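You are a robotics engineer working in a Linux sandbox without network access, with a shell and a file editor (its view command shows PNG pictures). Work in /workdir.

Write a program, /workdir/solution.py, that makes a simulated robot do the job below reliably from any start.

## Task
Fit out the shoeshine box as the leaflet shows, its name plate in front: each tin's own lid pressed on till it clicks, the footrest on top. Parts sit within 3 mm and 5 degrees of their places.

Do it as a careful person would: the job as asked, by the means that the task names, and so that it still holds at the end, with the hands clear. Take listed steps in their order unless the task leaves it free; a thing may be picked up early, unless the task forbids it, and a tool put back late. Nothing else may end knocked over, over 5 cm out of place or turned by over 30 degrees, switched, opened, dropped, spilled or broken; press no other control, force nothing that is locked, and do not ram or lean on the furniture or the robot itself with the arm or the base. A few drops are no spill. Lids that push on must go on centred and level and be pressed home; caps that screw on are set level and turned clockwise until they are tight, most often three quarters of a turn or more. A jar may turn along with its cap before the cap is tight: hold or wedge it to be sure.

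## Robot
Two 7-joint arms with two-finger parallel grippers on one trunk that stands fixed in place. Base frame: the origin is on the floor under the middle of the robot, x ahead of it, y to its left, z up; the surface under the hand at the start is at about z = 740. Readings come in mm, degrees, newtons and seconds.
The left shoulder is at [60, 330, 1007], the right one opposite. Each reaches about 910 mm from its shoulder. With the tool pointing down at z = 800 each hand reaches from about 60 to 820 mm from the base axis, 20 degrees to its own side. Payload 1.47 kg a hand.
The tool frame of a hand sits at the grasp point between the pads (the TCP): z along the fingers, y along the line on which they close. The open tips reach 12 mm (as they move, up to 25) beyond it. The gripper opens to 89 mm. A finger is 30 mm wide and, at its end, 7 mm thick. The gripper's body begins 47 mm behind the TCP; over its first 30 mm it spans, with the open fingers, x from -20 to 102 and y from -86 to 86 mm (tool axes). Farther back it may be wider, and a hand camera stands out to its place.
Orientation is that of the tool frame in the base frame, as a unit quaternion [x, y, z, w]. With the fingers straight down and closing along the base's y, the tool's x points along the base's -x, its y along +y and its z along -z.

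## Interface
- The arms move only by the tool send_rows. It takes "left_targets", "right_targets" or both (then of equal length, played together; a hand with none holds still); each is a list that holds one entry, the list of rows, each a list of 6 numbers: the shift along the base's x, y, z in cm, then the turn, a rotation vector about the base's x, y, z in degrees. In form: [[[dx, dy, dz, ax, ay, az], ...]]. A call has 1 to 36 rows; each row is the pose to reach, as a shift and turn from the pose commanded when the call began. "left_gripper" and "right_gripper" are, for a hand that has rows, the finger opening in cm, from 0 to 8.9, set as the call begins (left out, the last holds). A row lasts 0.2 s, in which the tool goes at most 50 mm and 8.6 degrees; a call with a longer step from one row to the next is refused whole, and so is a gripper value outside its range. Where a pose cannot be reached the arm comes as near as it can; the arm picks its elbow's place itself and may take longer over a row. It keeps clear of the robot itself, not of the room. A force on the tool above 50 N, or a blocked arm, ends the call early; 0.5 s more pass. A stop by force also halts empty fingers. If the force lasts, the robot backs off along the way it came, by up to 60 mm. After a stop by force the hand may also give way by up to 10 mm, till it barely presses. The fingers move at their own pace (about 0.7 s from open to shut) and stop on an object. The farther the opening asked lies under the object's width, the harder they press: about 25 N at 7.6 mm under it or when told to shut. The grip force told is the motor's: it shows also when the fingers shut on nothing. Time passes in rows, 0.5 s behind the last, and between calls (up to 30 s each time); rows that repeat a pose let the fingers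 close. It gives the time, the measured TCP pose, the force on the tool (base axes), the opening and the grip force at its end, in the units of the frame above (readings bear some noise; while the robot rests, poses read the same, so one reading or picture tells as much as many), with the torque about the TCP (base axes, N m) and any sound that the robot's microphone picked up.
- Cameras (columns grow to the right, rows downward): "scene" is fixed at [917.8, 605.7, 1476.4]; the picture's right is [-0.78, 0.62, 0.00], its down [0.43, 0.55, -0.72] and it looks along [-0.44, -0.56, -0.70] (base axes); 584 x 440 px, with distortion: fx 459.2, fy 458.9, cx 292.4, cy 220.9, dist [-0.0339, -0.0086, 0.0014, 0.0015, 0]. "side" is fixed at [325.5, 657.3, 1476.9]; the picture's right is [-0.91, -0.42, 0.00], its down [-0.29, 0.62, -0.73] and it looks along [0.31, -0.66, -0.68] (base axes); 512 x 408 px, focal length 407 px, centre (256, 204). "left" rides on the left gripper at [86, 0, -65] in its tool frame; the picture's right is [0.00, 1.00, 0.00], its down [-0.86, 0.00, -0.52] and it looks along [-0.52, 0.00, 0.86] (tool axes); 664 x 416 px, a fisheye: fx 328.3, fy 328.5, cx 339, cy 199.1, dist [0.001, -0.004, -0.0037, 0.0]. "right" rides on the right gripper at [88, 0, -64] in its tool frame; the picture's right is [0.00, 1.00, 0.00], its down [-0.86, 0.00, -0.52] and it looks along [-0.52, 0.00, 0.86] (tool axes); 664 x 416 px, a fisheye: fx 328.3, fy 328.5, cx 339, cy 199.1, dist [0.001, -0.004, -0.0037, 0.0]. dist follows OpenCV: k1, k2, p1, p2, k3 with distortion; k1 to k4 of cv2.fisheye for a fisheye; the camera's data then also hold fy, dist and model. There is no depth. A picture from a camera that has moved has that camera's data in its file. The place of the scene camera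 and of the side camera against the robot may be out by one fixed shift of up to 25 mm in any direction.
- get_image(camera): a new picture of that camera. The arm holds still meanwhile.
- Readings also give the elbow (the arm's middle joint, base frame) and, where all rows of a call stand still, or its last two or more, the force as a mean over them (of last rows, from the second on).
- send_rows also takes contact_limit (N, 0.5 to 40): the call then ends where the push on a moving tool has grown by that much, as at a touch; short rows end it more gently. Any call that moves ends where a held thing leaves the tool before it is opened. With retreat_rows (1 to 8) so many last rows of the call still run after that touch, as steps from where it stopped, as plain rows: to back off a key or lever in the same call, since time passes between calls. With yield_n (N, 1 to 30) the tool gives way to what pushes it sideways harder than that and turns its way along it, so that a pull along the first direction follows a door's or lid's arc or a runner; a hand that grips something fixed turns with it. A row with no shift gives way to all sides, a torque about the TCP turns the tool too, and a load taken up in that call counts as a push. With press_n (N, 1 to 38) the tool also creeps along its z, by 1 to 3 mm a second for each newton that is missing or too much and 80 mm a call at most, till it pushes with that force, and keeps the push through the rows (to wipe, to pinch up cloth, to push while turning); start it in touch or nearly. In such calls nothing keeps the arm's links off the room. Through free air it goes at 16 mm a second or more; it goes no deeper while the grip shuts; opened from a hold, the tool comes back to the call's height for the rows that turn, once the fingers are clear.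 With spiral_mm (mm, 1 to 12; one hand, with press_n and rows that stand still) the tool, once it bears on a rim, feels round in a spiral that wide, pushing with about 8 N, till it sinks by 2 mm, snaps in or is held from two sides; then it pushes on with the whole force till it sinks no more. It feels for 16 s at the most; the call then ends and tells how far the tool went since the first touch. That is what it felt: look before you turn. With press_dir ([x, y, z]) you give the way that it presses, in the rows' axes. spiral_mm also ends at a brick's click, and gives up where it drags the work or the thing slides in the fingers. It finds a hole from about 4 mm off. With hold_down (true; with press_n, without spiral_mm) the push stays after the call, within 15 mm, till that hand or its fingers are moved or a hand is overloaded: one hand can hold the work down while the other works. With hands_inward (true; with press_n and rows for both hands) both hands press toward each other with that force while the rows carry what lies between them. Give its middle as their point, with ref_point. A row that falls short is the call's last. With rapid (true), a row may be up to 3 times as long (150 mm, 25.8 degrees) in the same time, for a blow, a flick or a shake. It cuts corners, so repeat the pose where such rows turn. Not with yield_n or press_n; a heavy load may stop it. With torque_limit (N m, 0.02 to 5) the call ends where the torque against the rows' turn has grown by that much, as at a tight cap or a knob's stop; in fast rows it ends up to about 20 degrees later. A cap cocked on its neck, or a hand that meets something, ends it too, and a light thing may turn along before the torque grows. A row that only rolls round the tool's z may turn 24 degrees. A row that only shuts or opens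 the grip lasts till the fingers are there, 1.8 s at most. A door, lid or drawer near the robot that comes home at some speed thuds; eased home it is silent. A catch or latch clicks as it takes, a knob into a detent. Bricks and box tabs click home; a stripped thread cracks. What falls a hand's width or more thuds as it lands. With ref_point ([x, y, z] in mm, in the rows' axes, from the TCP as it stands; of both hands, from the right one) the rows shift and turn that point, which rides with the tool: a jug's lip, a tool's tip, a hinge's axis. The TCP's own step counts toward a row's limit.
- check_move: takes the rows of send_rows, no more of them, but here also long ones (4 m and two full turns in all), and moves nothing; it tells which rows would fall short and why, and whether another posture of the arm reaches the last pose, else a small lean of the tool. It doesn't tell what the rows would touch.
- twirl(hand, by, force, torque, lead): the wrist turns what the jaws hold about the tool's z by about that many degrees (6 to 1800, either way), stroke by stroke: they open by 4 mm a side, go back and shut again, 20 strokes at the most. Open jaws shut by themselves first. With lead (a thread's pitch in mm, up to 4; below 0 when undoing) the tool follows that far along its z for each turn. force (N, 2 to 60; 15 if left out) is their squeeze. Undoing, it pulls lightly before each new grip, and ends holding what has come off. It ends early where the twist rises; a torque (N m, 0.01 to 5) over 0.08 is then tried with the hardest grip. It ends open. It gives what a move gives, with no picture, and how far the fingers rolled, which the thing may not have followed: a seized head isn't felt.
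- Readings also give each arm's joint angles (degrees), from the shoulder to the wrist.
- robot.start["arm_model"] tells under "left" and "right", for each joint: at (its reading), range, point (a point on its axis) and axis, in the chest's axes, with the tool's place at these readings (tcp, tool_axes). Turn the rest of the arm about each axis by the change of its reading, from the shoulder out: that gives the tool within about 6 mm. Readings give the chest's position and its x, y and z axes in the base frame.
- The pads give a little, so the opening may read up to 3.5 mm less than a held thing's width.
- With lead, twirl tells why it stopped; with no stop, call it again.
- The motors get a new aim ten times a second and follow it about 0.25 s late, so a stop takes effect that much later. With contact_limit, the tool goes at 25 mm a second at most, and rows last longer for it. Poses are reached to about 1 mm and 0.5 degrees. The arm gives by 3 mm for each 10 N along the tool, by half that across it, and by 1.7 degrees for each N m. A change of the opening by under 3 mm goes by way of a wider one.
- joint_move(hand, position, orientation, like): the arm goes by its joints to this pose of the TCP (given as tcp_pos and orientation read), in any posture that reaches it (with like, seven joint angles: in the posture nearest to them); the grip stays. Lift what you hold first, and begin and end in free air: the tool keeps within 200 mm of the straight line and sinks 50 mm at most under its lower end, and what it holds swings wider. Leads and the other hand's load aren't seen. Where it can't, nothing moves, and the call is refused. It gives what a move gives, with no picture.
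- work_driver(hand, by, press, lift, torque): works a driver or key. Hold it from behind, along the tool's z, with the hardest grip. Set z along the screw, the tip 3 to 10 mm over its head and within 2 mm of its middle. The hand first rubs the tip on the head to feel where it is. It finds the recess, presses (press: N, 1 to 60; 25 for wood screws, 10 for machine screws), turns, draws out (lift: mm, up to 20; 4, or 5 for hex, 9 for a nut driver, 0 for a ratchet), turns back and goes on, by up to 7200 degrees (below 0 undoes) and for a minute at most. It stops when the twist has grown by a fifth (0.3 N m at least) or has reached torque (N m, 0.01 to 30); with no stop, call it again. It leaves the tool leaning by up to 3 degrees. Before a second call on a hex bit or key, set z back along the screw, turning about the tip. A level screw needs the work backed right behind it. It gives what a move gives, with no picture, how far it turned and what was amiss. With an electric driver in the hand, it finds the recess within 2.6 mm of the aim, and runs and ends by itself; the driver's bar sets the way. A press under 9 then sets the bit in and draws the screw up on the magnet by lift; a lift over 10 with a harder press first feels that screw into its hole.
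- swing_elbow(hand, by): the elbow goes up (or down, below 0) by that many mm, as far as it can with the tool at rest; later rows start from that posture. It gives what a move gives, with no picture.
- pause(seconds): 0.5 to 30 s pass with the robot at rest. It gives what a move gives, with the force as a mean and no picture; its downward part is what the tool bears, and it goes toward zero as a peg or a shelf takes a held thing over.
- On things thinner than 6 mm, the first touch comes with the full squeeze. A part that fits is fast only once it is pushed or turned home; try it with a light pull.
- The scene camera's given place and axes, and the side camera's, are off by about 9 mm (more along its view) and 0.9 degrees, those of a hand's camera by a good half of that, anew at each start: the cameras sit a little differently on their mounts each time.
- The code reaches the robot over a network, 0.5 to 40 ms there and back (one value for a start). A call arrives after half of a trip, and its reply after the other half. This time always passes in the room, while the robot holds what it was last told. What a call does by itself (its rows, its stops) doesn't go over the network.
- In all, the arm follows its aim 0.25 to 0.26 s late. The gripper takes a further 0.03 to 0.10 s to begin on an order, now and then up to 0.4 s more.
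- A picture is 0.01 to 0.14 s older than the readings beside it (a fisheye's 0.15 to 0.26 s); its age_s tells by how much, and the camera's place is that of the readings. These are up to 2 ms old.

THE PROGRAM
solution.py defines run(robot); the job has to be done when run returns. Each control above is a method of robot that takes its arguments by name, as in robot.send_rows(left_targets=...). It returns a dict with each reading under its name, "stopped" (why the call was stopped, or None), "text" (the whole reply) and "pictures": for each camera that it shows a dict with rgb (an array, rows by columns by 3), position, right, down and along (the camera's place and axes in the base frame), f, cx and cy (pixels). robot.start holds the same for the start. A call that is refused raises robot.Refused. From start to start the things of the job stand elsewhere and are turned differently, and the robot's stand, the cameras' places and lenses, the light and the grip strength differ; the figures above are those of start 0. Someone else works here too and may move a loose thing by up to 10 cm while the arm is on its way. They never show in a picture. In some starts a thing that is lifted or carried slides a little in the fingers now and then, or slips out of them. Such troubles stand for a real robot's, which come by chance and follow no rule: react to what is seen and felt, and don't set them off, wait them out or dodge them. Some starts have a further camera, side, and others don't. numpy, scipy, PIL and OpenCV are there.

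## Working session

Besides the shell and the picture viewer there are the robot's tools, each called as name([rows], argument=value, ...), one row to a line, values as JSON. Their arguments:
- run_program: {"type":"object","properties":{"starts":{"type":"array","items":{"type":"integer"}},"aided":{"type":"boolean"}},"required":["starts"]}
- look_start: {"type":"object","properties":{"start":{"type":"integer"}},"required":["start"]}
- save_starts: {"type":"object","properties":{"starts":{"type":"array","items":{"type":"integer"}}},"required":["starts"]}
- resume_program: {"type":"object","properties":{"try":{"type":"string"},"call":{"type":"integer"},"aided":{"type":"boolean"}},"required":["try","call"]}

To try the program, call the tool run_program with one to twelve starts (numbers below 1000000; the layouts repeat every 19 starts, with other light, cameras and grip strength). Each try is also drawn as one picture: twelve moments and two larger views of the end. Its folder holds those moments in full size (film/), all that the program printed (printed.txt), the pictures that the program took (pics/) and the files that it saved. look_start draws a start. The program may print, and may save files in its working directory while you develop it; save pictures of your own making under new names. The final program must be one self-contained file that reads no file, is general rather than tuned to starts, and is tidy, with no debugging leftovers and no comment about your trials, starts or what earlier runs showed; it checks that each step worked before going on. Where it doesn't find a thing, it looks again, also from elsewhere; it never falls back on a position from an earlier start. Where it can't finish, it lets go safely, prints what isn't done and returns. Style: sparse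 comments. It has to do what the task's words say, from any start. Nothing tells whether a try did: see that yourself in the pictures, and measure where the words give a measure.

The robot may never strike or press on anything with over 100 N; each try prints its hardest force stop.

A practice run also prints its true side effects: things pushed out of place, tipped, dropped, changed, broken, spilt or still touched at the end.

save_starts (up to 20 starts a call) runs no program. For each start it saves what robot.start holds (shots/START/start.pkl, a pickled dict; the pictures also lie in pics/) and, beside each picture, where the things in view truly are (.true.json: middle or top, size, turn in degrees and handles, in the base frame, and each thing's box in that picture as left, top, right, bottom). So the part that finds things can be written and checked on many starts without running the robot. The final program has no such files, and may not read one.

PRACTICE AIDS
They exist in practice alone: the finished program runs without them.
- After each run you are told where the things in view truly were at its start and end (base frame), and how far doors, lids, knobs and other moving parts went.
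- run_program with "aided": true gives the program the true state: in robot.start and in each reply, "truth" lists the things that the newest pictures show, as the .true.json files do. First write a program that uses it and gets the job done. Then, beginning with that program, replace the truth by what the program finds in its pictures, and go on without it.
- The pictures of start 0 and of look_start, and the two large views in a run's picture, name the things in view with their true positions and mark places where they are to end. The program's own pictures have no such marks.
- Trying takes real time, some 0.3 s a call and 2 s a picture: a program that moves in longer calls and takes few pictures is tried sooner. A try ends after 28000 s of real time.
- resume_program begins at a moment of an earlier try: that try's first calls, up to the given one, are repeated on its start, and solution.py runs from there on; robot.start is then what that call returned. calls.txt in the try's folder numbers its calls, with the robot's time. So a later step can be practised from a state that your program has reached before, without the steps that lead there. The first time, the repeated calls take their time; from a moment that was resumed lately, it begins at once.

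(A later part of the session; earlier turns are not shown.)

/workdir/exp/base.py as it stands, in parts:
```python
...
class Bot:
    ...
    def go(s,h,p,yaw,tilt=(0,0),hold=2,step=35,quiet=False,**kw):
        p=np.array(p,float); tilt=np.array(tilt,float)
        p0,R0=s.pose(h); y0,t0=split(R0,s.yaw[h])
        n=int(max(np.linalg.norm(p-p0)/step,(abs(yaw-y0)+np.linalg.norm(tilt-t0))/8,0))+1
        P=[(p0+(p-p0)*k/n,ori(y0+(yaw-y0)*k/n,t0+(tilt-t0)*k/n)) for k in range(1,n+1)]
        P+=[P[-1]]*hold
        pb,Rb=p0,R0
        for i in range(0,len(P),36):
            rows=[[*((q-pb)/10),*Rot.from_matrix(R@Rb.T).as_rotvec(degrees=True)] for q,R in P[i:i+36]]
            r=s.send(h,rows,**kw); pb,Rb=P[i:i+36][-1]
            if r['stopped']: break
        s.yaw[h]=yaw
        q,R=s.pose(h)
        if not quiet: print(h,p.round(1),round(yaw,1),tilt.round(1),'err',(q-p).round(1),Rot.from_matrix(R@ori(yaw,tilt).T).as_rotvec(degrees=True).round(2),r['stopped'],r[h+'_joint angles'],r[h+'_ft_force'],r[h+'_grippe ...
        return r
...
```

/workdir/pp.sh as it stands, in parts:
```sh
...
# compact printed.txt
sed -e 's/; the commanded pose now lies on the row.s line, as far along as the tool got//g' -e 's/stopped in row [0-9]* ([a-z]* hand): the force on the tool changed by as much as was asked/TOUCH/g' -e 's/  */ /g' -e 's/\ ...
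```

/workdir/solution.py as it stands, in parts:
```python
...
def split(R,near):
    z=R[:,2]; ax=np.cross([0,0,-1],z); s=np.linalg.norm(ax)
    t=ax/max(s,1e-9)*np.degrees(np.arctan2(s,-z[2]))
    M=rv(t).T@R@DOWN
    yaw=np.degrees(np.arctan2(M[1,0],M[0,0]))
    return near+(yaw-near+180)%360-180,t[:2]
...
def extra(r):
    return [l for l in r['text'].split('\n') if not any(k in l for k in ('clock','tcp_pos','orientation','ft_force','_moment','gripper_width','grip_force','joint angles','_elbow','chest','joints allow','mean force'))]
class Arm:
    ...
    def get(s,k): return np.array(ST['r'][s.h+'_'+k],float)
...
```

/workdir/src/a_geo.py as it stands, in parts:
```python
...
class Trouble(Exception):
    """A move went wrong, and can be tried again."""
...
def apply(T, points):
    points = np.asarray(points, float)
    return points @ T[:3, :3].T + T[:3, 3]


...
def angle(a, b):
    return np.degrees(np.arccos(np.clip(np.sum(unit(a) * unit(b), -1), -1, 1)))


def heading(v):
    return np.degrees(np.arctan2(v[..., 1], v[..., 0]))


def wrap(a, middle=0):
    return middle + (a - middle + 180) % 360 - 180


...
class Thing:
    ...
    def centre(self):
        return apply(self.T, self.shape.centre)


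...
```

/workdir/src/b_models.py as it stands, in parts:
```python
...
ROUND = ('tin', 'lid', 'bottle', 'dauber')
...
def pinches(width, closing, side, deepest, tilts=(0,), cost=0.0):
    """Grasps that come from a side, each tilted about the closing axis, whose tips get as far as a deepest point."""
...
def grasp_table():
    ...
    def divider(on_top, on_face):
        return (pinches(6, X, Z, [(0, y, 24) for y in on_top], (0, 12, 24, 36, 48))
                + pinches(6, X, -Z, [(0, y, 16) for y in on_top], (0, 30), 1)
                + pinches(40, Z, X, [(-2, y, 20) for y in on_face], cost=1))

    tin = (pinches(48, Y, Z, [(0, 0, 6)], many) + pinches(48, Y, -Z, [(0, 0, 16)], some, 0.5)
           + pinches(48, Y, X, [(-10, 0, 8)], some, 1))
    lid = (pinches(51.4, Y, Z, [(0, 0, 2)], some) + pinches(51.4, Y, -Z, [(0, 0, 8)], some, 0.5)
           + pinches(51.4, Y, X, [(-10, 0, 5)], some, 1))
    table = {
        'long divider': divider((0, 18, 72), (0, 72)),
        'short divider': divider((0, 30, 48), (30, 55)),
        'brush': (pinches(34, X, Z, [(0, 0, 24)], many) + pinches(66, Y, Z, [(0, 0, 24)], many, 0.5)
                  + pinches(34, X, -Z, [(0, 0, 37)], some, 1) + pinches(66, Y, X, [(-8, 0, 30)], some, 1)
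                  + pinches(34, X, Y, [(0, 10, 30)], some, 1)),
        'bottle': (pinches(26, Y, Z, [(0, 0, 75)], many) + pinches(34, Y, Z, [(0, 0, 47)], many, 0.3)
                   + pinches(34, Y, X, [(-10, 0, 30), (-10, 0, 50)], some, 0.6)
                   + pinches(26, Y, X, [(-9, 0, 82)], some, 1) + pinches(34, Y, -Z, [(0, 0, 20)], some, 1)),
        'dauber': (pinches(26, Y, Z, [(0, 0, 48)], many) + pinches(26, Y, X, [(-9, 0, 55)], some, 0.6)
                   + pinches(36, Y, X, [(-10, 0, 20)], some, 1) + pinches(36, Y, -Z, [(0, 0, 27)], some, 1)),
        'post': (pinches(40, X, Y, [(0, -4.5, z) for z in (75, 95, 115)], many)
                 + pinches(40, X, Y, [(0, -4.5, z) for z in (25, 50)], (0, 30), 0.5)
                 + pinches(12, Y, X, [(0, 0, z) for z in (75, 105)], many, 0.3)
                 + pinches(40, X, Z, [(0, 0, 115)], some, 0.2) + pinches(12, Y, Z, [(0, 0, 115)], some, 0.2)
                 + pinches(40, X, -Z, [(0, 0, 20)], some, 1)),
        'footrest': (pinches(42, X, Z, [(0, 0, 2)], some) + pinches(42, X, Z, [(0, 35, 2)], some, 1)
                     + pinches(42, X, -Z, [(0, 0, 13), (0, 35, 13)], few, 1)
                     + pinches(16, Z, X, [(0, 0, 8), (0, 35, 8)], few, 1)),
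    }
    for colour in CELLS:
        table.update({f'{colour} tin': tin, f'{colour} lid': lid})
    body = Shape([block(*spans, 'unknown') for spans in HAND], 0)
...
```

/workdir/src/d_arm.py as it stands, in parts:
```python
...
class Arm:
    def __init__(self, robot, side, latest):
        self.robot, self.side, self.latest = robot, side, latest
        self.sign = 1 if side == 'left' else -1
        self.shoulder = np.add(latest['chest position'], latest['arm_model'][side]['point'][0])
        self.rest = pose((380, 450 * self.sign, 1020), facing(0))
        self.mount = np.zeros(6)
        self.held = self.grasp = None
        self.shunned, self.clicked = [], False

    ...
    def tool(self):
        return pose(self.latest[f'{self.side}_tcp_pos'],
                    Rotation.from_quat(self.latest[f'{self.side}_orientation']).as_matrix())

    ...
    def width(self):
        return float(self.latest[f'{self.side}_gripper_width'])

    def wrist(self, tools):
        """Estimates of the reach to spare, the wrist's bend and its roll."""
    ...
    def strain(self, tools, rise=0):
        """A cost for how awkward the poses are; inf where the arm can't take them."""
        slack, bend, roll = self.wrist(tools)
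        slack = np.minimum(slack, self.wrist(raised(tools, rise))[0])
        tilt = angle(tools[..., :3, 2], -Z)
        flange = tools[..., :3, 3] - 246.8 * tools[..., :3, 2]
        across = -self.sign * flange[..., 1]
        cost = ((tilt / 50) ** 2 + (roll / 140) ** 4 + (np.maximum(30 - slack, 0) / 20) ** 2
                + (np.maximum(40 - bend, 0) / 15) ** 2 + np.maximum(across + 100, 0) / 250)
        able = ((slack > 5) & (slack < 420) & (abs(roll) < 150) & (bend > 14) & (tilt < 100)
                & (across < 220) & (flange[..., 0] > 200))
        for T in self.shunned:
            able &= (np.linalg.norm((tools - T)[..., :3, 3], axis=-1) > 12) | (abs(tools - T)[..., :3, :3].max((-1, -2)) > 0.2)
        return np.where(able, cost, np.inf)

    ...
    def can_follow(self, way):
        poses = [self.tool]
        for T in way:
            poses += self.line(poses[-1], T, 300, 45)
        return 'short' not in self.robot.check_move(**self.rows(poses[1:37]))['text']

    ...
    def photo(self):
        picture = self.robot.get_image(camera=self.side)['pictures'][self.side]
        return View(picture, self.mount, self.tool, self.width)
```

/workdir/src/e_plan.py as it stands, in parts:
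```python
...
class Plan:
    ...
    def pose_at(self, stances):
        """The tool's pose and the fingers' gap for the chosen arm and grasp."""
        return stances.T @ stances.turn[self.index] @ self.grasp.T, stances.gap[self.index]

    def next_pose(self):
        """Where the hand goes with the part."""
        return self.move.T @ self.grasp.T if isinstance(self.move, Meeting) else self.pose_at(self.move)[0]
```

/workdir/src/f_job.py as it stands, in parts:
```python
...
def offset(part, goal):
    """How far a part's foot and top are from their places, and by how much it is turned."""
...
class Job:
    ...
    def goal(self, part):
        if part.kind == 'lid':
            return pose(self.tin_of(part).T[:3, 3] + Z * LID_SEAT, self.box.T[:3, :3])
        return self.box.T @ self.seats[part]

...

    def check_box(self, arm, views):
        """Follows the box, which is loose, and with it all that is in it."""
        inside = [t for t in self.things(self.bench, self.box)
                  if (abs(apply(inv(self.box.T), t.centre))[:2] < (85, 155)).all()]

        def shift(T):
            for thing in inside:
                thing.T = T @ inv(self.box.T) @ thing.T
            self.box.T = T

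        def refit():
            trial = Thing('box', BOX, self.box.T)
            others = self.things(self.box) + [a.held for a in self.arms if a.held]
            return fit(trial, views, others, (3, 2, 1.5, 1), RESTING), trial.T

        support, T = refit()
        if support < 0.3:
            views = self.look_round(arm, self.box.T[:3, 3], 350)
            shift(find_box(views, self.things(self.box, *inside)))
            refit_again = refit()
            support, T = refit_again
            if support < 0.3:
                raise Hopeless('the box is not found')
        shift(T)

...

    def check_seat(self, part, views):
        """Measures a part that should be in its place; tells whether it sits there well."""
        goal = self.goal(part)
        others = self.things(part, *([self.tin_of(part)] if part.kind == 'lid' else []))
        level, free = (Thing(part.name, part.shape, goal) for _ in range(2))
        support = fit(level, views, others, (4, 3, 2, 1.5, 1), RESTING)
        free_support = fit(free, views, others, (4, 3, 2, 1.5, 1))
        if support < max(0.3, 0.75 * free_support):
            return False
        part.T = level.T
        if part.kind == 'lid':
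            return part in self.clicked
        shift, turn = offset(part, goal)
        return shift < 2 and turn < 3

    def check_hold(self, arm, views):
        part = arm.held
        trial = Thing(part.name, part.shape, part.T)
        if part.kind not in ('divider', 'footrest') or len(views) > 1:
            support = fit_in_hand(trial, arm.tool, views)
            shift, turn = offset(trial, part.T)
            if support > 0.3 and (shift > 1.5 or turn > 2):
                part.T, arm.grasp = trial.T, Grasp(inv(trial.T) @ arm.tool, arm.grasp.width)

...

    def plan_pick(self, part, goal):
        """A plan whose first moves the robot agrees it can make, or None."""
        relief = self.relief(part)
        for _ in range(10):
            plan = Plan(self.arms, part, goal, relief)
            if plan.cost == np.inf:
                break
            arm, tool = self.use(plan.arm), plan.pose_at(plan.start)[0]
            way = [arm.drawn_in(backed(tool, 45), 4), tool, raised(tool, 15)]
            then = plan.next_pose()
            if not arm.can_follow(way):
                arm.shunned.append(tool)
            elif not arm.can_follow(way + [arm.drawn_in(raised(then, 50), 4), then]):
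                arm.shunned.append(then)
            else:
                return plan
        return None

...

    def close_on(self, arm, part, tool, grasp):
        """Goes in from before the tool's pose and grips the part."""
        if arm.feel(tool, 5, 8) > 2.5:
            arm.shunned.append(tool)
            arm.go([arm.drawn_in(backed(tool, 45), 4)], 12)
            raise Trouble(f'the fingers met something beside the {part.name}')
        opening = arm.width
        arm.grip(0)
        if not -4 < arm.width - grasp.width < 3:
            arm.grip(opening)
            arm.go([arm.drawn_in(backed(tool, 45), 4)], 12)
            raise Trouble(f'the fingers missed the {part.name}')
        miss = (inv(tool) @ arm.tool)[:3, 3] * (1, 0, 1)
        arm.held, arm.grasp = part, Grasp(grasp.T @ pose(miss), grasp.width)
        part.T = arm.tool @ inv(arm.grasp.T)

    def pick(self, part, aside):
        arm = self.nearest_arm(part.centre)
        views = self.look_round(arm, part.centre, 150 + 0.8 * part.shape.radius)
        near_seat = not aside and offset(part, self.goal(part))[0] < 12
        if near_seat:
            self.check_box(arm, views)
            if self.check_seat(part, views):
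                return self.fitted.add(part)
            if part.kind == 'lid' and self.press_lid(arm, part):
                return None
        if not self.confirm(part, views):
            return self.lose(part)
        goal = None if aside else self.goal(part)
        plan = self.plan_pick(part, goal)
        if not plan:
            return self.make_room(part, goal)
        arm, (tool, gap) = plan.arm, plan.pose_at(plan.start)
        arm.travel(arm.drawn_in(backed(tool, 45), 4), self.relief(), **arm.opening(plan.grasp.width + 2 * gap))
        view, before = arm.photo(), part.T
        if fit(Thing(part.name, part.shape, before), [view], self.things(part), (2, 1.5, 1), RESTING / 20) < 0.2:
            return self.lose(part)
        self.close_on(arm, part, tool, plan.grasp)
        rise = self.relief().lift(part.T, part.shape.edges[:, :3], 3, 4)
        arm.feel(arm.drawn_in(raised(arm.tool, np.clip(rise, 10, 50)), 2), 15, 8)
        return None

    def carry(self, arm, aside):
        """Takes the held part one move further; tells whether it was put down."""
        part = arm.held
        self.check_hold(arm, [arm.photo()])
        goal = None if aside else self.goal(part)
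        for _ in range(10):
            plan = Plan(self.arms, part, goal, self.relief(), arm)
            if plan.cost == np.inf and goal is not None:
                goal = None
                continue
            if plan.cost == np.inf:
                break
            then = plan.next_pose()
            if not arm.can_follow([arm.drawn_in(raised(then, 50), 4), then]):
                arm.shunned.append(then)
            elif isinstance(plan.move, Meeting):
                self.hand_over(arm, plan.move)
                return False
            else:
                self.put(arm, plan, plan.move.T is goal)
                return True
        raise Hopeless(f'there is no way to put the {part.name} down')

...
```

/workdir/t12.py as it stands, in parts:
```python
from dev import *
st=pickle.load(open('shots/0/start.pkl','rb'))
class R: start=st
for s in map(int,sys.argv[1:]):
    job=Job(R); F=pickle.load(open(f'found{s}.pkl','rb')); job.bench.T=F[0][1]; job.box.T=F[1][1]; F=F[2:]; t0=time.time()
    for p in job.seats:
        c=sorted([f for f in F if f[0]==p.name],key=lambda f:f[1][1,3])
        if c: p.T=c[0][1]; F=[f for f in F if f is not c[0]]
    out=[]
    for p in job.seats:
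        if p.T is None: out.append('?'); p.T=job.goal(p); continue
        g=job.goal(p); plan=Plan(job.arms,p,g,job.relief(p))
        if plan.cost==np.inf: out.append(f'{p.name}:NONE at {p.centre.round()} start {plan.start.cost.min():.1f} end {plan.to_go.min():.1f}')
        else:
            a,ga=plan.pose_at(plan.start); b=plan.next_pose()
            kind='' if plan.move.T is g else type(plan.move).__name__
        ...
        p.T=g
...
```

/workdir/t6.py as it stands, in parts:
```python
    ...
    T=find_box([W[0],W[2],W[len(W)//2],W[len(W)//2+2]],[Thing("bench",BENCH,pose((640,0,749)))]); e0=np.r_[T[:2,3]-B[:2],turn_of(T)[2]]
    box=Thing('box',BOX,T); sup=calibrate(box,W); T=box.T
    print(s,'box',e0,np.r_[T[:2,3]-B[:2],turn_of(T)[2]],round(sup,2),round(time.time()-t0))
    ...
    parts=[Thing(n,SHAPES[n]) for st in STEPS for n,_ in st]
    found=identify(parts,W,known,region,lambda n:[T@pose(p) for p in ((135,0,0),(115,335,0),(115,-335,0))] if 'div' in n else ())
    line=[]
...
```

```bash
cd /workdir && pkill -f t6.py; ls runs/011_start38/pics | head -5; ls runs/011_start38; python3 - <<'E'
s=open('/workdir/src/d_arm.py').read()
s=s.replace("(np.maximum(30 - slack, 0) / 20) ** 2","(np.maximum(22 - slack, 0) / 13) ** 2")
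open('/workdir/src/d_arm.py','w').write(s)
s=open('/workdir/src/b_models.py').read()
s=s.replace("""                 + pinches(40, X, Y, [(0, -4.5, z) for z in (25, 50)], (0, 30), 0.5)
""","""                 + pinches(40, X, Y, [(0, -4.5, z) for z in (25, 50)], (0, 30), 0.5)
                 + pinches(40, X, Y, [(0, -2, z) for z in (50, 95)], (0, 30), 2)
""")
s=s.replace("""           + pinches(51.4, Y, X, [(-10, 0, 5)], some, 1))""","""           + pinches(51.4, Y, Z, [(0, 0, 4)], cost=1.5) + pinches(51.4, Y, X, [(-10, 0, 5)], some, 1))""")
open('/workdir/src/b_models.py','w').write(s)
E
cat > src/z_debug.py <<'E'


# ======== practice-only logging
import pickle, time, traceback
np.set_printoptions(precision=1, suppress=True, linewidth=220)
LOG = open('log.txt', 'w'); META = []; TRUTH = []; STATE = {'calls': 0}; T0 = time.time()
def log(*a):
    print(*a, file=LOG, flush=True)
def kind_of(n):
    for k, v in (('lid', None), ('tin', None), ('post', 'post'), ('brush', 'brush'), ('bottle', 'bottle'), ('dauber', 'dauber'), ('box', 'box')):
        if k in n and (k != 'tin' or n.endswith('tin')): return v or n.split()[1] + ' ' + k
    return n
def err(t, T=None):
    T = t.T if T is None else T
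    if T is None: return 'lost'
    c = apply(T, t.shape.centre); L = [u for u in TRUTH if kind_of(u['name']) == t.name and u['centre'][1] > -790]
    if not L: return f'at {c}'
    u = min(L, key=lambda u: np.linalg.norm(c - u['centre']))
    s = f"err {c - u['centre']} tilt {angle(T[:3, 2], Z):.1f}/{u['tilt']}"
    if t.kind not in ROUND and u['tilt'] < 10: s += ' yaw %.1f' % (wrap(2 * (heading(T[:3, 0]) - u['yaw'] - 90 * (t.kind != 'post'))) / 2)
    return s
def extra(r):
    return [l[:200] for l in r['text'].split('\n') if l.strip() and not any(k in l for k in ('clock', 'tcp_pos', 'orientation', 'ft_force', '_moment', 'gripper_width', 'grip_force', 'joint angles', '_elbow', 'chest', 'joints allow', 'mean force', 'as much as was asked'))]
class Spy:
    def __init__(s, robot): s.r = robot; s.start = robot.start; s.Refused = robot.Refused; TRUTH[:] = robot.start.get('truth') or []
    def __getattr__(s, name):
        def call(**kw):
            STATE['calls'] += 1; r = getattr(s.r, name)(**kw)
            if name == 'get_image':
                if r.get('truth') is not None:
                    names = {u['name'] for u in r['truth']}
                    TRUTH[:] = r['truth'] + [u for u in TRUTH if u['name'] not in names]
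            elif name == 'check_move':
                if 'short' in r['text'] or STATE.setdefault('cm', 0) < 1: log('   check_move', repr(r['text'][:500])); STATE['cm'] = 1
            elif extra(r):
                h = kw.get('hand') or ('left' if 'left_targets' in kw else 'right')
                log('   !', STATE['calls'], h, np.array(r[h + '_tcp_pos']), 'J', np.round(r[h + '_joint angles']), extra(r))
            return r
        return call
def trace(cls, name, after, before=None):
    old = getattr(cls, name) if cls else globals()[name]
    def new(*a, **k):
        b = before(*a, **k) if before else None
        r = old(*a, **k); after(r, b, *a, **k); return r
    setattr(cls, name, new) if cls else globals().__setitem__(name, new)
def _photo(v, b, arm):
    job = STATE['job']
    META.append(dict(side=arm.side, tool=arm.tool, width=arm.width, mount=arm.mount, call=STATE['calls'], truth=list(TRUTH), held=arm.held and arm.held.name,
                     things=[(t.name, t.T) for t in (job.bench, job.box, *job.seats)], cam={k: x for k, x in v.picture.items() if k != 'rgb'}))
trace(Arm, 'photo', _photo)
trace(Job, '__init__', lambda r, b, job, robot: STATE.update(job=job))
trace(None, 'calibrate', lambda r, b, box, views: log('calibrate %.2f' % r, box.T[:3, 3], err(box), [a.mount for a in STATE['job'].arms]))
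trace(None, 'identify', lambda r, b, missing, *a: [log('  found' if t in r else '  MISSING', t.name, *(('%.2f' % t.score, t.centre.round(), err(t)) if t in r else ())) for t in missing])
trace(None, 'belief', lambda r, b, t, v, sup: STATE.update(belief='belief %.2f support %.2f' % (r, sup)))
trace(None, 'fit', lambda r, b, t, *a, **k: STATE.update(fits=STATE.get('fits', [])[-3:] + [(r, t, t.T)]))
trace(Job, 'bring', lambda *a, **k: None, lambda job, part, aside=False: log(f'== {part.name} aside={aside} pic {len(META)} call {STATE["calls"]} t {time.time() - T0:.0f}'))
trace(Job, 'confirm', lambda r, b, job, part, views: log(' confirm', r, STATE['belief'], err(part), 'pic', len(META) - 1))
trace(Job, 'check_box', lambda r, b, job, arm, views: log('  box %.2f' % STATE['fits'][-1][0], 'moved', (job.box.T - b)[:2, 3], err(job.box)), lambda job, *a: job.box.T)
trace(Job, 'check_seat', lambda r, b, job, part, views: log(' seat', r, 'support %.2f %.2f' % tuple(f[0] for f in STATE['fits'][-2:]), 'off', np.array(offset(part, job.goal(part))), err(part), 'pic', len(META) - 1))
def _hold(r, b, job, arm, views):
    f = STATE['fits'][-1]
    log('  hold', 'prior', err(arm.held, b), *(('| fit %.2f' % f[0], err(arm.held, f[2]), 'taken' if arm.held.T is not b else '') if f[1].name == arm.held.name else ()), 'pic', len(META) - 1)
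trace(Job, 'check_hold', _hold, lambda job, arm, views: (STATE.update(fits=[(0, job.box, None)]), arm.held.T)[1])
def _plan(plan, b, job, part, goal):
    if not plan: return log(' NO PLAN')
    a, gap = plan.pose_at(plan.start); n = plan.next_pose()
    log(' plan', plan.arm.side, 'cost %.1f' % plan.cost, 'w', plan.grasp.width, 'gap', gap, 'at', plan.grasp.T[:3, 3], 'tilt %.0f>%.0f' % (angle(a[:3, 2], -Z), angle(n[:3, 2], -Z)), 'wrist', np.round(plan.arm.wrist(a)), np.round(plan.arm.wrist(n)), 'goal' if plan.move.T is goal else type(plan.move).__name__)
trace(Job, 'plan_pick', _plan)
def J(arm): return np.round(arm.latest[arm.side + '_joint angles'])
trace(Job, 'close_on', lambda r, b, job, arm, part, tool, g: log('  gripped %.1f' % arm.width, 'hover support %.2f' % b, 'J', J(arm), 'call', STATE['calls']), lambda *a: STATE['fits'][-1][0])
trace(Job, 'lower', lambda r, b, job, arm, tool, entry: log('  lowered', r, (arm.tool - tool)[:3, 3], 'calls', STATE['calls'] - b, 'J', J(arm)), lambda *a: STATE['calls'])
trace(Job, 'push_on', lambda r, b, job, arm, tool: log('  pushed', arm.clicked, (arm.tool - tool)[:3, 3]))
trace(Job, 'press_lid', lambda r, b, job, arm, lid: log('  press_lid', r))
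trace(Job, 'lose', lambda r, b, job, part: log(' LOST', part.name, 'last fit %.2f' % STATE['fits'][-1][0], 'pic', len(META) - 1, 'call', STATE['calls']))
trace(Job, 'hand_over', lambda r, b, job, *a: log('  handed over'))
_init = Trouble.__init__
Trouble.__init__ = lambda s, *a: (log(' TROUBLE', *a, 'call', STATE['calls'], 'pic', len(META) - 1), _init(s, *a))[1]
_run = run
def run(robot):
    try:
        _run(Spy(robot))
    except Exception:
        log(traceback.format_exc()); print(traceback.format_exc()[-1500:])
    finally:
        log('end t %.0f cpu %.0f calls %d pics %d' % (time.time() - T0, time.process_time(), STATE['calls'], len(META))); pickle.dump(META, open('meta.pkl', 'wb'))
E
cat > build.sh <<'E'
#!/bin/bash
# build.sh [final]: concatenates src into solution.py (with the logging layer unless final)
cd /workdir; cat src/[a-y]_*.py > solution.py; [ "$1" = final ] || cat src/z_debug.py $EXTRA >> solution.py; python3 -m py_compile solution.py && wc -l solution.py
E
chmod +x build.sh; ./build.sh
```

```text
000_left.json
000_left.png
000_right.json
000_right.png
000_scene.json
calls.txt
film
film.png
pics
printed.txt
shots.pkl
solution.py
1745 solution.py
```

run_program(starts=[57], aided=true)

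```text
start 57: the program ran to its end; ended at 812 s after 382 calls; force stops 0; side effects: none; picture: runs/012_start57/film.png
truly, at the start (base frame, mm): long divider middle [751.0, -67.0, 769.0], turned -90.0 degrees; short divider middle [731.0, 268.0, 769.0], turned -90.0 degrees; footrest post middle [600.0, 249.0, 755.0], turned -149.0 degrees; short divider middle [731.0, -402.0, 769.0], turned -90.0 degrees; footrest post middle [469.0, -549.0, 746.0], turned -85.0 degrees; footrest middle [471.0, -67.0, 757.0], turned -90.0 degrees; small black polish tin middle [518.0, 359.0, 759.0], turned 172.0 degrees; small tan polish tin middle [501.0, 236.0, 759.0], turned -90.0 degrees; small oxblood polish tin middle [501.0, 154.0, 759.0], turned -90.0 degrees; wax dauber middle [563.0, 194.0, 783.0], turned -38.0 degrees; shoe white bottle middle [828.0, 276.0, 795.0], turned 84.0 degrees; small buffing brush middle [642.0, -380.0, 770.0], turned -17.0 degrees; small black polish lid middle [520.0, -375.0, 754.0], turned -50.0 degrees; small tan polish lid middle [501.0, -288.0, 754.0], turned -90.0 degrees; small oxblood polish lid middle [501.0, -452.0, 754.0], turned -90.0 degrees; shoeshine box middle [616.0, -67.0, 774.0], turned -90.0 degrees
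truly, at the end (base frame, mm): long divider middle [604.0, -77.0, 777.0], turned 91.0 degrees; short divider middle [731.0, 268.0, 769.0], turned -90.0 degrees; footrest post middle [600.0, 249.0, 755.0], turned -149.0 degrees; short divider middle [604.0, -122.0, 796.0], turned 1.0 degrees; footrest post middle [469.0, -549.0, 746.0], turned -85.0 degrees; footrest middle [471.0, -67.0, 757.0], turned -90.0 degrees; small black polish tin middle [518.0, 359.0, 759.0], turned 172.0 degrees; small tan polish tin middle [501.0, 236.0, 759.0], turned -90.0 degrees; small oxblood polish tin middle [501.0, 154.0, 759.0], turned -90.0 degrees; wax dauber middle [563.0, 194.0, 783.0], turned -38.0 degrees; shoe white bottle middle [828.0, 276.0, 795.0], turned 84.0 degrees; small buffing brush middle [642.0, -380.0, 770.0], turned -17.0 degrees; small black polish lid middle [520.0, -375.0, 754.0], turned -50.0 degrees; small tan polish lid middle [501.0, -288.0, 754.0], turned -90.0 degrees; small oxblood polish lid middle [501.0, -452.0, 754.0], turned -90.0 degrees
long divider is in place
the short divider does not go into its place
the short divider does not go into its place
the short divider does not go into its place
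the short divider does not go into its place
the short divider does not go into its place
the short divider does not go into its place
the short divider does not go into its place
the short divider does not go into its place
the short divider does not go into its place
the short divider slipped out of the fingers
the right arm was held up on its way
Stopped: there is no way to take hold of the short divider
Not done: short divider, short divider, black tin, tan tin, oxblood tin, black lid, tan lid, oxblood lid, brush, dauber, bottle, post, post, footrest
```

```bash
cd /workdir; ls runs/012_start57; cat runs/012_start57/log.txt | head -150
```

```text
calls.txt
film
film.png
log.txt
meta.pkl
pics
printed.txt
solution.py
calibrate 0.71 [616.  -67.3 749. ] err [-0.  -0.3 -0. ] tilt 0.0/0 yaw 0.0 [array([ 0.9,  3. ,  5.8, -0.2,  0.2, -0.1]), array([-2.2, -1.6,  6.6, -0.4,  0.3,  0.2])]
  found long divider 1.65 [751. -67. 769.] err [-0.2 -0.1 -0. ] tilt 0.0/0 yaw 0.1
  found short divider 1.54 [731. 268. 769.] err [-0.4  0.3 -0. ] tilt 180.0/0 yaw 0.0
  found short divider 1.37 [ 731. -403.  769.] err [ 0.2 -1.  -0. ] tilt 0.0/0 yaw 0.0
  found black tin 1.82 [518. 359. 759.] err [-0.2 -0.3  0.1] tilt 0.0/0
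  found tan tin 1.92 [501. 236. 759.] err [-0.3 -0.3  0.1] tilt 0.0/0
  found oxblood tin 1.84 [501. 154. 759.] err [-0.2 -0.2  0.1] tilt 0.0/0
  found black lid 1.76 [ 520. -375.  754.] err [-0.3 -0.5 -0. ] tilt 0.0/0
  found tan lid 1.83 [ 501. -289.  754.] err [-0.1 -0.5 -0. ] tilt 0.0/0
  found oxblood lid 1.79 [ 501. -453.  754.] err [-0.2 -0.6 -0. ] tilt 0.0/0
  found brush 1.21 [ 642. -381.  769.] err [ 0.5 -1.2 -0.5] tilt 0.0/0 yaw -0.2
  found dauber 1.48 [563. 194. 784.] err [-0.3 -0.2  0.7] tilt 0.0/0
  found bottle 1.59 [828. 276. 795.] err [-0.4  0.2 -0. ] tilt 0.0/0
  found post 1.98 [ 469. -550.  746.] err [ 0.3 -0.6  0. ] tilt 90.0/90
  found post 1.92 [600. 249. 755.] err [-0.  0. -0.] tilt 90.0/90
  found footrest 2.08 [471. -67. 757.] err [-0.1 -0.3 -0. ] tilt 0.0/0 yaw -0.0
== long divider aside=False pic 22 call 55 t 220
 confirm True belief 1.52 support 0.74 err [-0.  -0.4 -0. ] tilt 180.0/0 yaw -0.0 pic 23
   check_move 'every row is in reach'
 plan right cost 11.1 w 6 gap 7.0 at [ 0.  72.  -8.7] tilt 0>90 wrist [  7.  73. -75.] [412.  60.  -5.] Meeting
  gripped 6.1 hover support 0.81 J [  4.  72.  35.  38. -34.  77. -65.] call 67
  hold prior err [-0.  -0.5 -0.2] tilt 179.9/0 yaw -0.0 pic 25
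  hold prior err [-0.1 -0.2 -0. ] tilt 90.0/90 | fit 0.78 err [-0.2 -1.  -0.5] tilt 91.0/90  pic 27
  gripped 5.8 hover support 0.78 J [ -5.  28.  13. 106.  69. 104.  15.] call 78
  handed over
  hold prior err [-0.1 -0.6  0.3] tilt 90.3/90 pic 28
  hold prior err [ 0.4  0.1 -0.4] tilt 0.2/180 pic 29
  box 0.76 moved [-0.7  0.4] err [-0.7  0.1 -0. ] tilt 0.0/0 yaw 0.0
  lowered True [ 0.4 -0.1  0.4] calls 1 J [ 25.  44.   7.  81.  -6.  56. -56.]
  box 0.67 moved [ 0.9 -0.8] err [ 0.2 -0.8 -0. ] tilt 0.0/0 yaw -0.0
 seat True support 0.69 0.76 off [0.5 0.3] err [-0.  -1.2 -0. ] tilt 0.0/180 pic 31
== short divider aside=False pic 32 call 101 t 357
 confirm True belief 1.27 support 0.67 err [-0.1  1.1 -0. ] tilt 0.0/0 yaw 0.3 pic 33
 plan right cost 0.1 w 6 gap 7.0 at [ 0.  48.  48.7] tilt 0>0 wrist [42. 61. 80.] [81. 55. 20.] goal
  gripped 5.9 hover support 0.88 J [ -1.  55. -15.  64.  14.  63.  73.] call 113
  hold prior err [-0.   1.5  0.6] tilt 0.3/0 yaw -0.2 pic 35
  hold prior err [-1.2 -0.3  0.1] tilt 0.1/0 yaw 0.5 pic 36
  box 0.69 moved [-0.6  0.3] err [-0.3 -0.5 -0. ] tilt 0.0/0 yaw -0.0
  lowered False [ 0.7 -0.  15.2] calls 12 J [18. 42.  3. 81. -3. 56. 21.]
  hold prior err [-0.9  0.2 -4. ] tilt 0.3/5 yaw 0.1 | fit 0.87 err [-1.6  0.2 -0.6] tilt 5.3/5 yaw 0.1 taken pic 38
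 TROUBLE the short divider does not go into its place call 137 pic 38
  hold prior err [-1.6  0.2 -0.6] tilt 5.3/5 yaw 0.1 pic 39
  hold prior err [-1.3 -0.4 -1.6] tilt 0.2/1 yaw 0.1 pic 40
  box 0.73 moved [-0.8 -0.5] err [-0.1  0.  -0. ] tilt 0.0/0 yaw -0.1
  lowered False [ 1.  -0.2 13.7] calls 12 J [18. 38.  2. 88. -4. 48. 23.]
  hold prior err [-0.6  0.4 -5.5] tilt 0.2/4 yaw 0.1 | fit 0.90 err [-0.5  0.4 -0.1] tilt 4.4/4 yaw 0.1 taken pic 42
 TROUBLE the short divider does not go into its place call 160 pic 42
  hold prior err [-0.5  0.4 -0.1] tilt 4.4/4 yaw 0.1 pic 43
  hold prior err [-1.  -0.1 -0.6] tilt 0.1/1 yaw -0.3 pic 44
  box 0.74 moved [-1.5 -1.4] err [-0.6 -0.4 -0. ] tilt 0.0/0 yaw 0.2
  lowered False [ 0.4  0.1 16.5] calls 12 J [20. 35.  1. 96. -6. 41. 25.]
  hold prior err [-0.1  0.3 -2.2] tilt 0.3/2 yaw 0.0 | fit 0.79 err [0.9 0.3 4.8] tilt 3.6/2 yaw -0.0 taken pic 46
 TROUBLE the short divider does not go into its place call 185 pic 46
  hold prior err [0.9 0.3 4.8] tilt 3.6/2 yaw -0.0 pic 47
  hold prior err [0.8 0.5 4.7] tilt 0.3/1 yaw 0.5 pic 48
  box 0.72 moved [-0.9 -0.6] err [-0.5  0.  -0. ] tilt 0.0/0 yaw 0.2
  lowered False [ 0.6  0.4 22.9] calls 12 J [ 21.  33.  -0. 100.  -8.  35.  28.]
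  hold prior err [0.6 0.6 3.7] tilt 0.4/1 yaw 0.3 | fit 0.58 err [6.5 0.6 1.6] tilt 9.5/1 yaw 0.3 taken pic 50
 TROUBLE the short divider does not go into its place call 210 pic 50
  hold prior err [6.5 0.6 1.6] tilt 9.5/1 yaw 0.3 pic 51
  hold prior err [6.4 0.3 0.1] tilt 0.4/10 pic 52
  box 0.71 moved [-0.7 -0.8] err [-0.2 -0.8  0. ] tilt 0.0/0 yaw 0.1
  lowered False [ 0.5  0.7 41.9] calls 12 J [18. 36.  2. 89. -3. 52. 22.]
  hold prior err [ 6.3 -0.3  0.7] tilt 0.2/11 | fit 0.70 err [ 4.1 -0.3 12. ] tilt 12.6/11 taken pic 54
 TROUBLE the short divider does not go into its place call 238 pic 54
  hold prior err [ 4.1 -0.3 12. ] tilt 12.6/10 pic 55
  hold prior err [ 1.6  0.3 12.4] tilt 0.5/2 yaw 0.2 pic 56
  box 0.76 moved [0.  0.1] err [-0.2 -0.7  0. ] tilt 0.0/0 yaw 0.1
  lowered False [-0.2 -0.2 27.9] calls 12 J [ 22.  31.  -1. 104.  -9.  30.  28.]
  hold prior err [2.  1.2 9. ] tilt 0.4/4 yaw 0.2 | fit 0.65 err [ 2.8  1.2 13. ] tilt 4.4/4 yaw 0.2 taken pic 58
 TROUBLE the short divider does not go into its place call 261 pic 58
  hold prior err [ 2.8  0.2 13. ] tilt 4.4/4 yaw 0.2 pic 59
  hold prior err [ 2.3  0.1 13.6] tilt 0.4/1 yaw 0.2 pic 60
  box 0.38 moved [ 0.2 -1.3] err [ 5. -1.  0.] tilt 0.0/0 yaw 0.3
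  lowered False [ 0.7 -0.8 31. ] calls 12 J [ 24.  30.  -4. 108. -13.  24.  32.]
  hold prior err [ 2.2  0.8 11.5] tilt 0.1/2 yaw 0.5 | fit 0.67 err [ 1.4  0.8 12.8] tilt 3.2/2 yaw 0.5 taken pic 62
 TROUBLE the short divider does not go into its place call 284 pic 62
  hold prior err [ 1.4  0.8 12.8] tilt 3.2/2 yaw 0.5 pic 63
  hold prior err [ 0.3  0.3 13.1] tilt 0.4/2 yaw 0.2 pic 64
  box 0.67 moved [-3.  -2.2] err [ 0.1 -0.2  0. ] tilt 0.0/0 yaw 0.4
  hold prior err [ 0.1  0.3 13. ] tilt 0.5/1 yaw 0.1 pic 65
  box 0.70 moved [-0.2 -0.2] err [-0.2 -0.4  0.1] tilt 0.0/0 yaw 0.3
  lowered False [ 0.2 -0.  28.1] calls 12 J [ 27.  29.  -7. 112. -16.  18.  36.]
  hold prior err [0.7 1.4 9. ] tilt 0.2/4 yaw 0.5 | fit 0.60 err [ 3.8  1.4 12.9] tilt 3.9/4 yaw 0.5 taken pic 67
 TROUBLE the short divider does not go into its place call 309 pic 67
  hold prior err [ 3.8  0.4 12.9] tilt 3.9/4 yaw 0.5 pic 68
  hold prior err [ 2.6  0.5 13.8] tilt 0.2/0 yaw 0.5 pic 69
  box 0.41 moved [ 0.8 -1.6] err [ 3.6 -1.   0.1] tilt 0.0/0 yaw 0.6
  lowered False [ 0.   0.9 29.6] calls 12 J [ 31.  28. -11. 116. -20.  12.  40.]
  hold prior err [ 3.9  0.7 10.7] tilt 0.1/4 yaw -0.4 | fit 0.64 err [ 1.6  0.7 16.4] tilt 1.5/4 yaw -0.4 taken pic 71
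 TROUBLE the short divider does not go into its place call 335 pic 71
  hold prior err [ 1.6  0.7 16.4] tilt 1.5/4 yaw -0.4 pic 72
  hold prior err [ 11.3 -10.3  -4.8] tilt 103.5/106 | fit 0.54 err [ 8.  -6.9 -5.2] tilt 98.8/106 taken pic 74
  gripped 6.1 hover support 0.54 J [ -6. -10.  41. 154. 164.  49.  16.] call 346
  handed over
  hold prior err [ 7.2 -7.6 -5.2] tilt 98.9/106 pic 75
  hold prior err [ -4.6 -10.7  -2.6] tilt 90.3/96 | fit 0.64 err [-5.  -9.6 -1. ] tilt 90.9/96 taken pic 77
  gripped 6.1 hover support 0.64 J [ 16.  13.   2. 148. 136.  78. -17.] call 360
  handed over
  hold prior err [-5.1 -9.5 -1.1] tilt 91.1/96 pic 78
 TROUBLE the short divider slipped out of the fingers call 367 pic 78
 LOST short divider last fit 0.00 pic 78 call 367
   ! 368 right [ 657.8 -120.5  865.8] J [ 30.  38. -15.  81.  11.  62.  13.] ['stopped in row 1 (right hand): the held thing left the tool; the commanded pose is now the measured one']
 TROUBLE the right arm was held up on its way call 368 pic 78
  found short divider 1.63 [604. -78. 777.] err [ -0.4  44.2 -18.9] tilt 0.0/0 yaw 89.9
 confirm True belief 1.43 support 0.78 err [  0.9  45.2 -18.8] tilt 2.3/0 yaw -89.9 pic 83
 NO PLAN
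end t 1211 cpu 178 calls 382 pics 84
```

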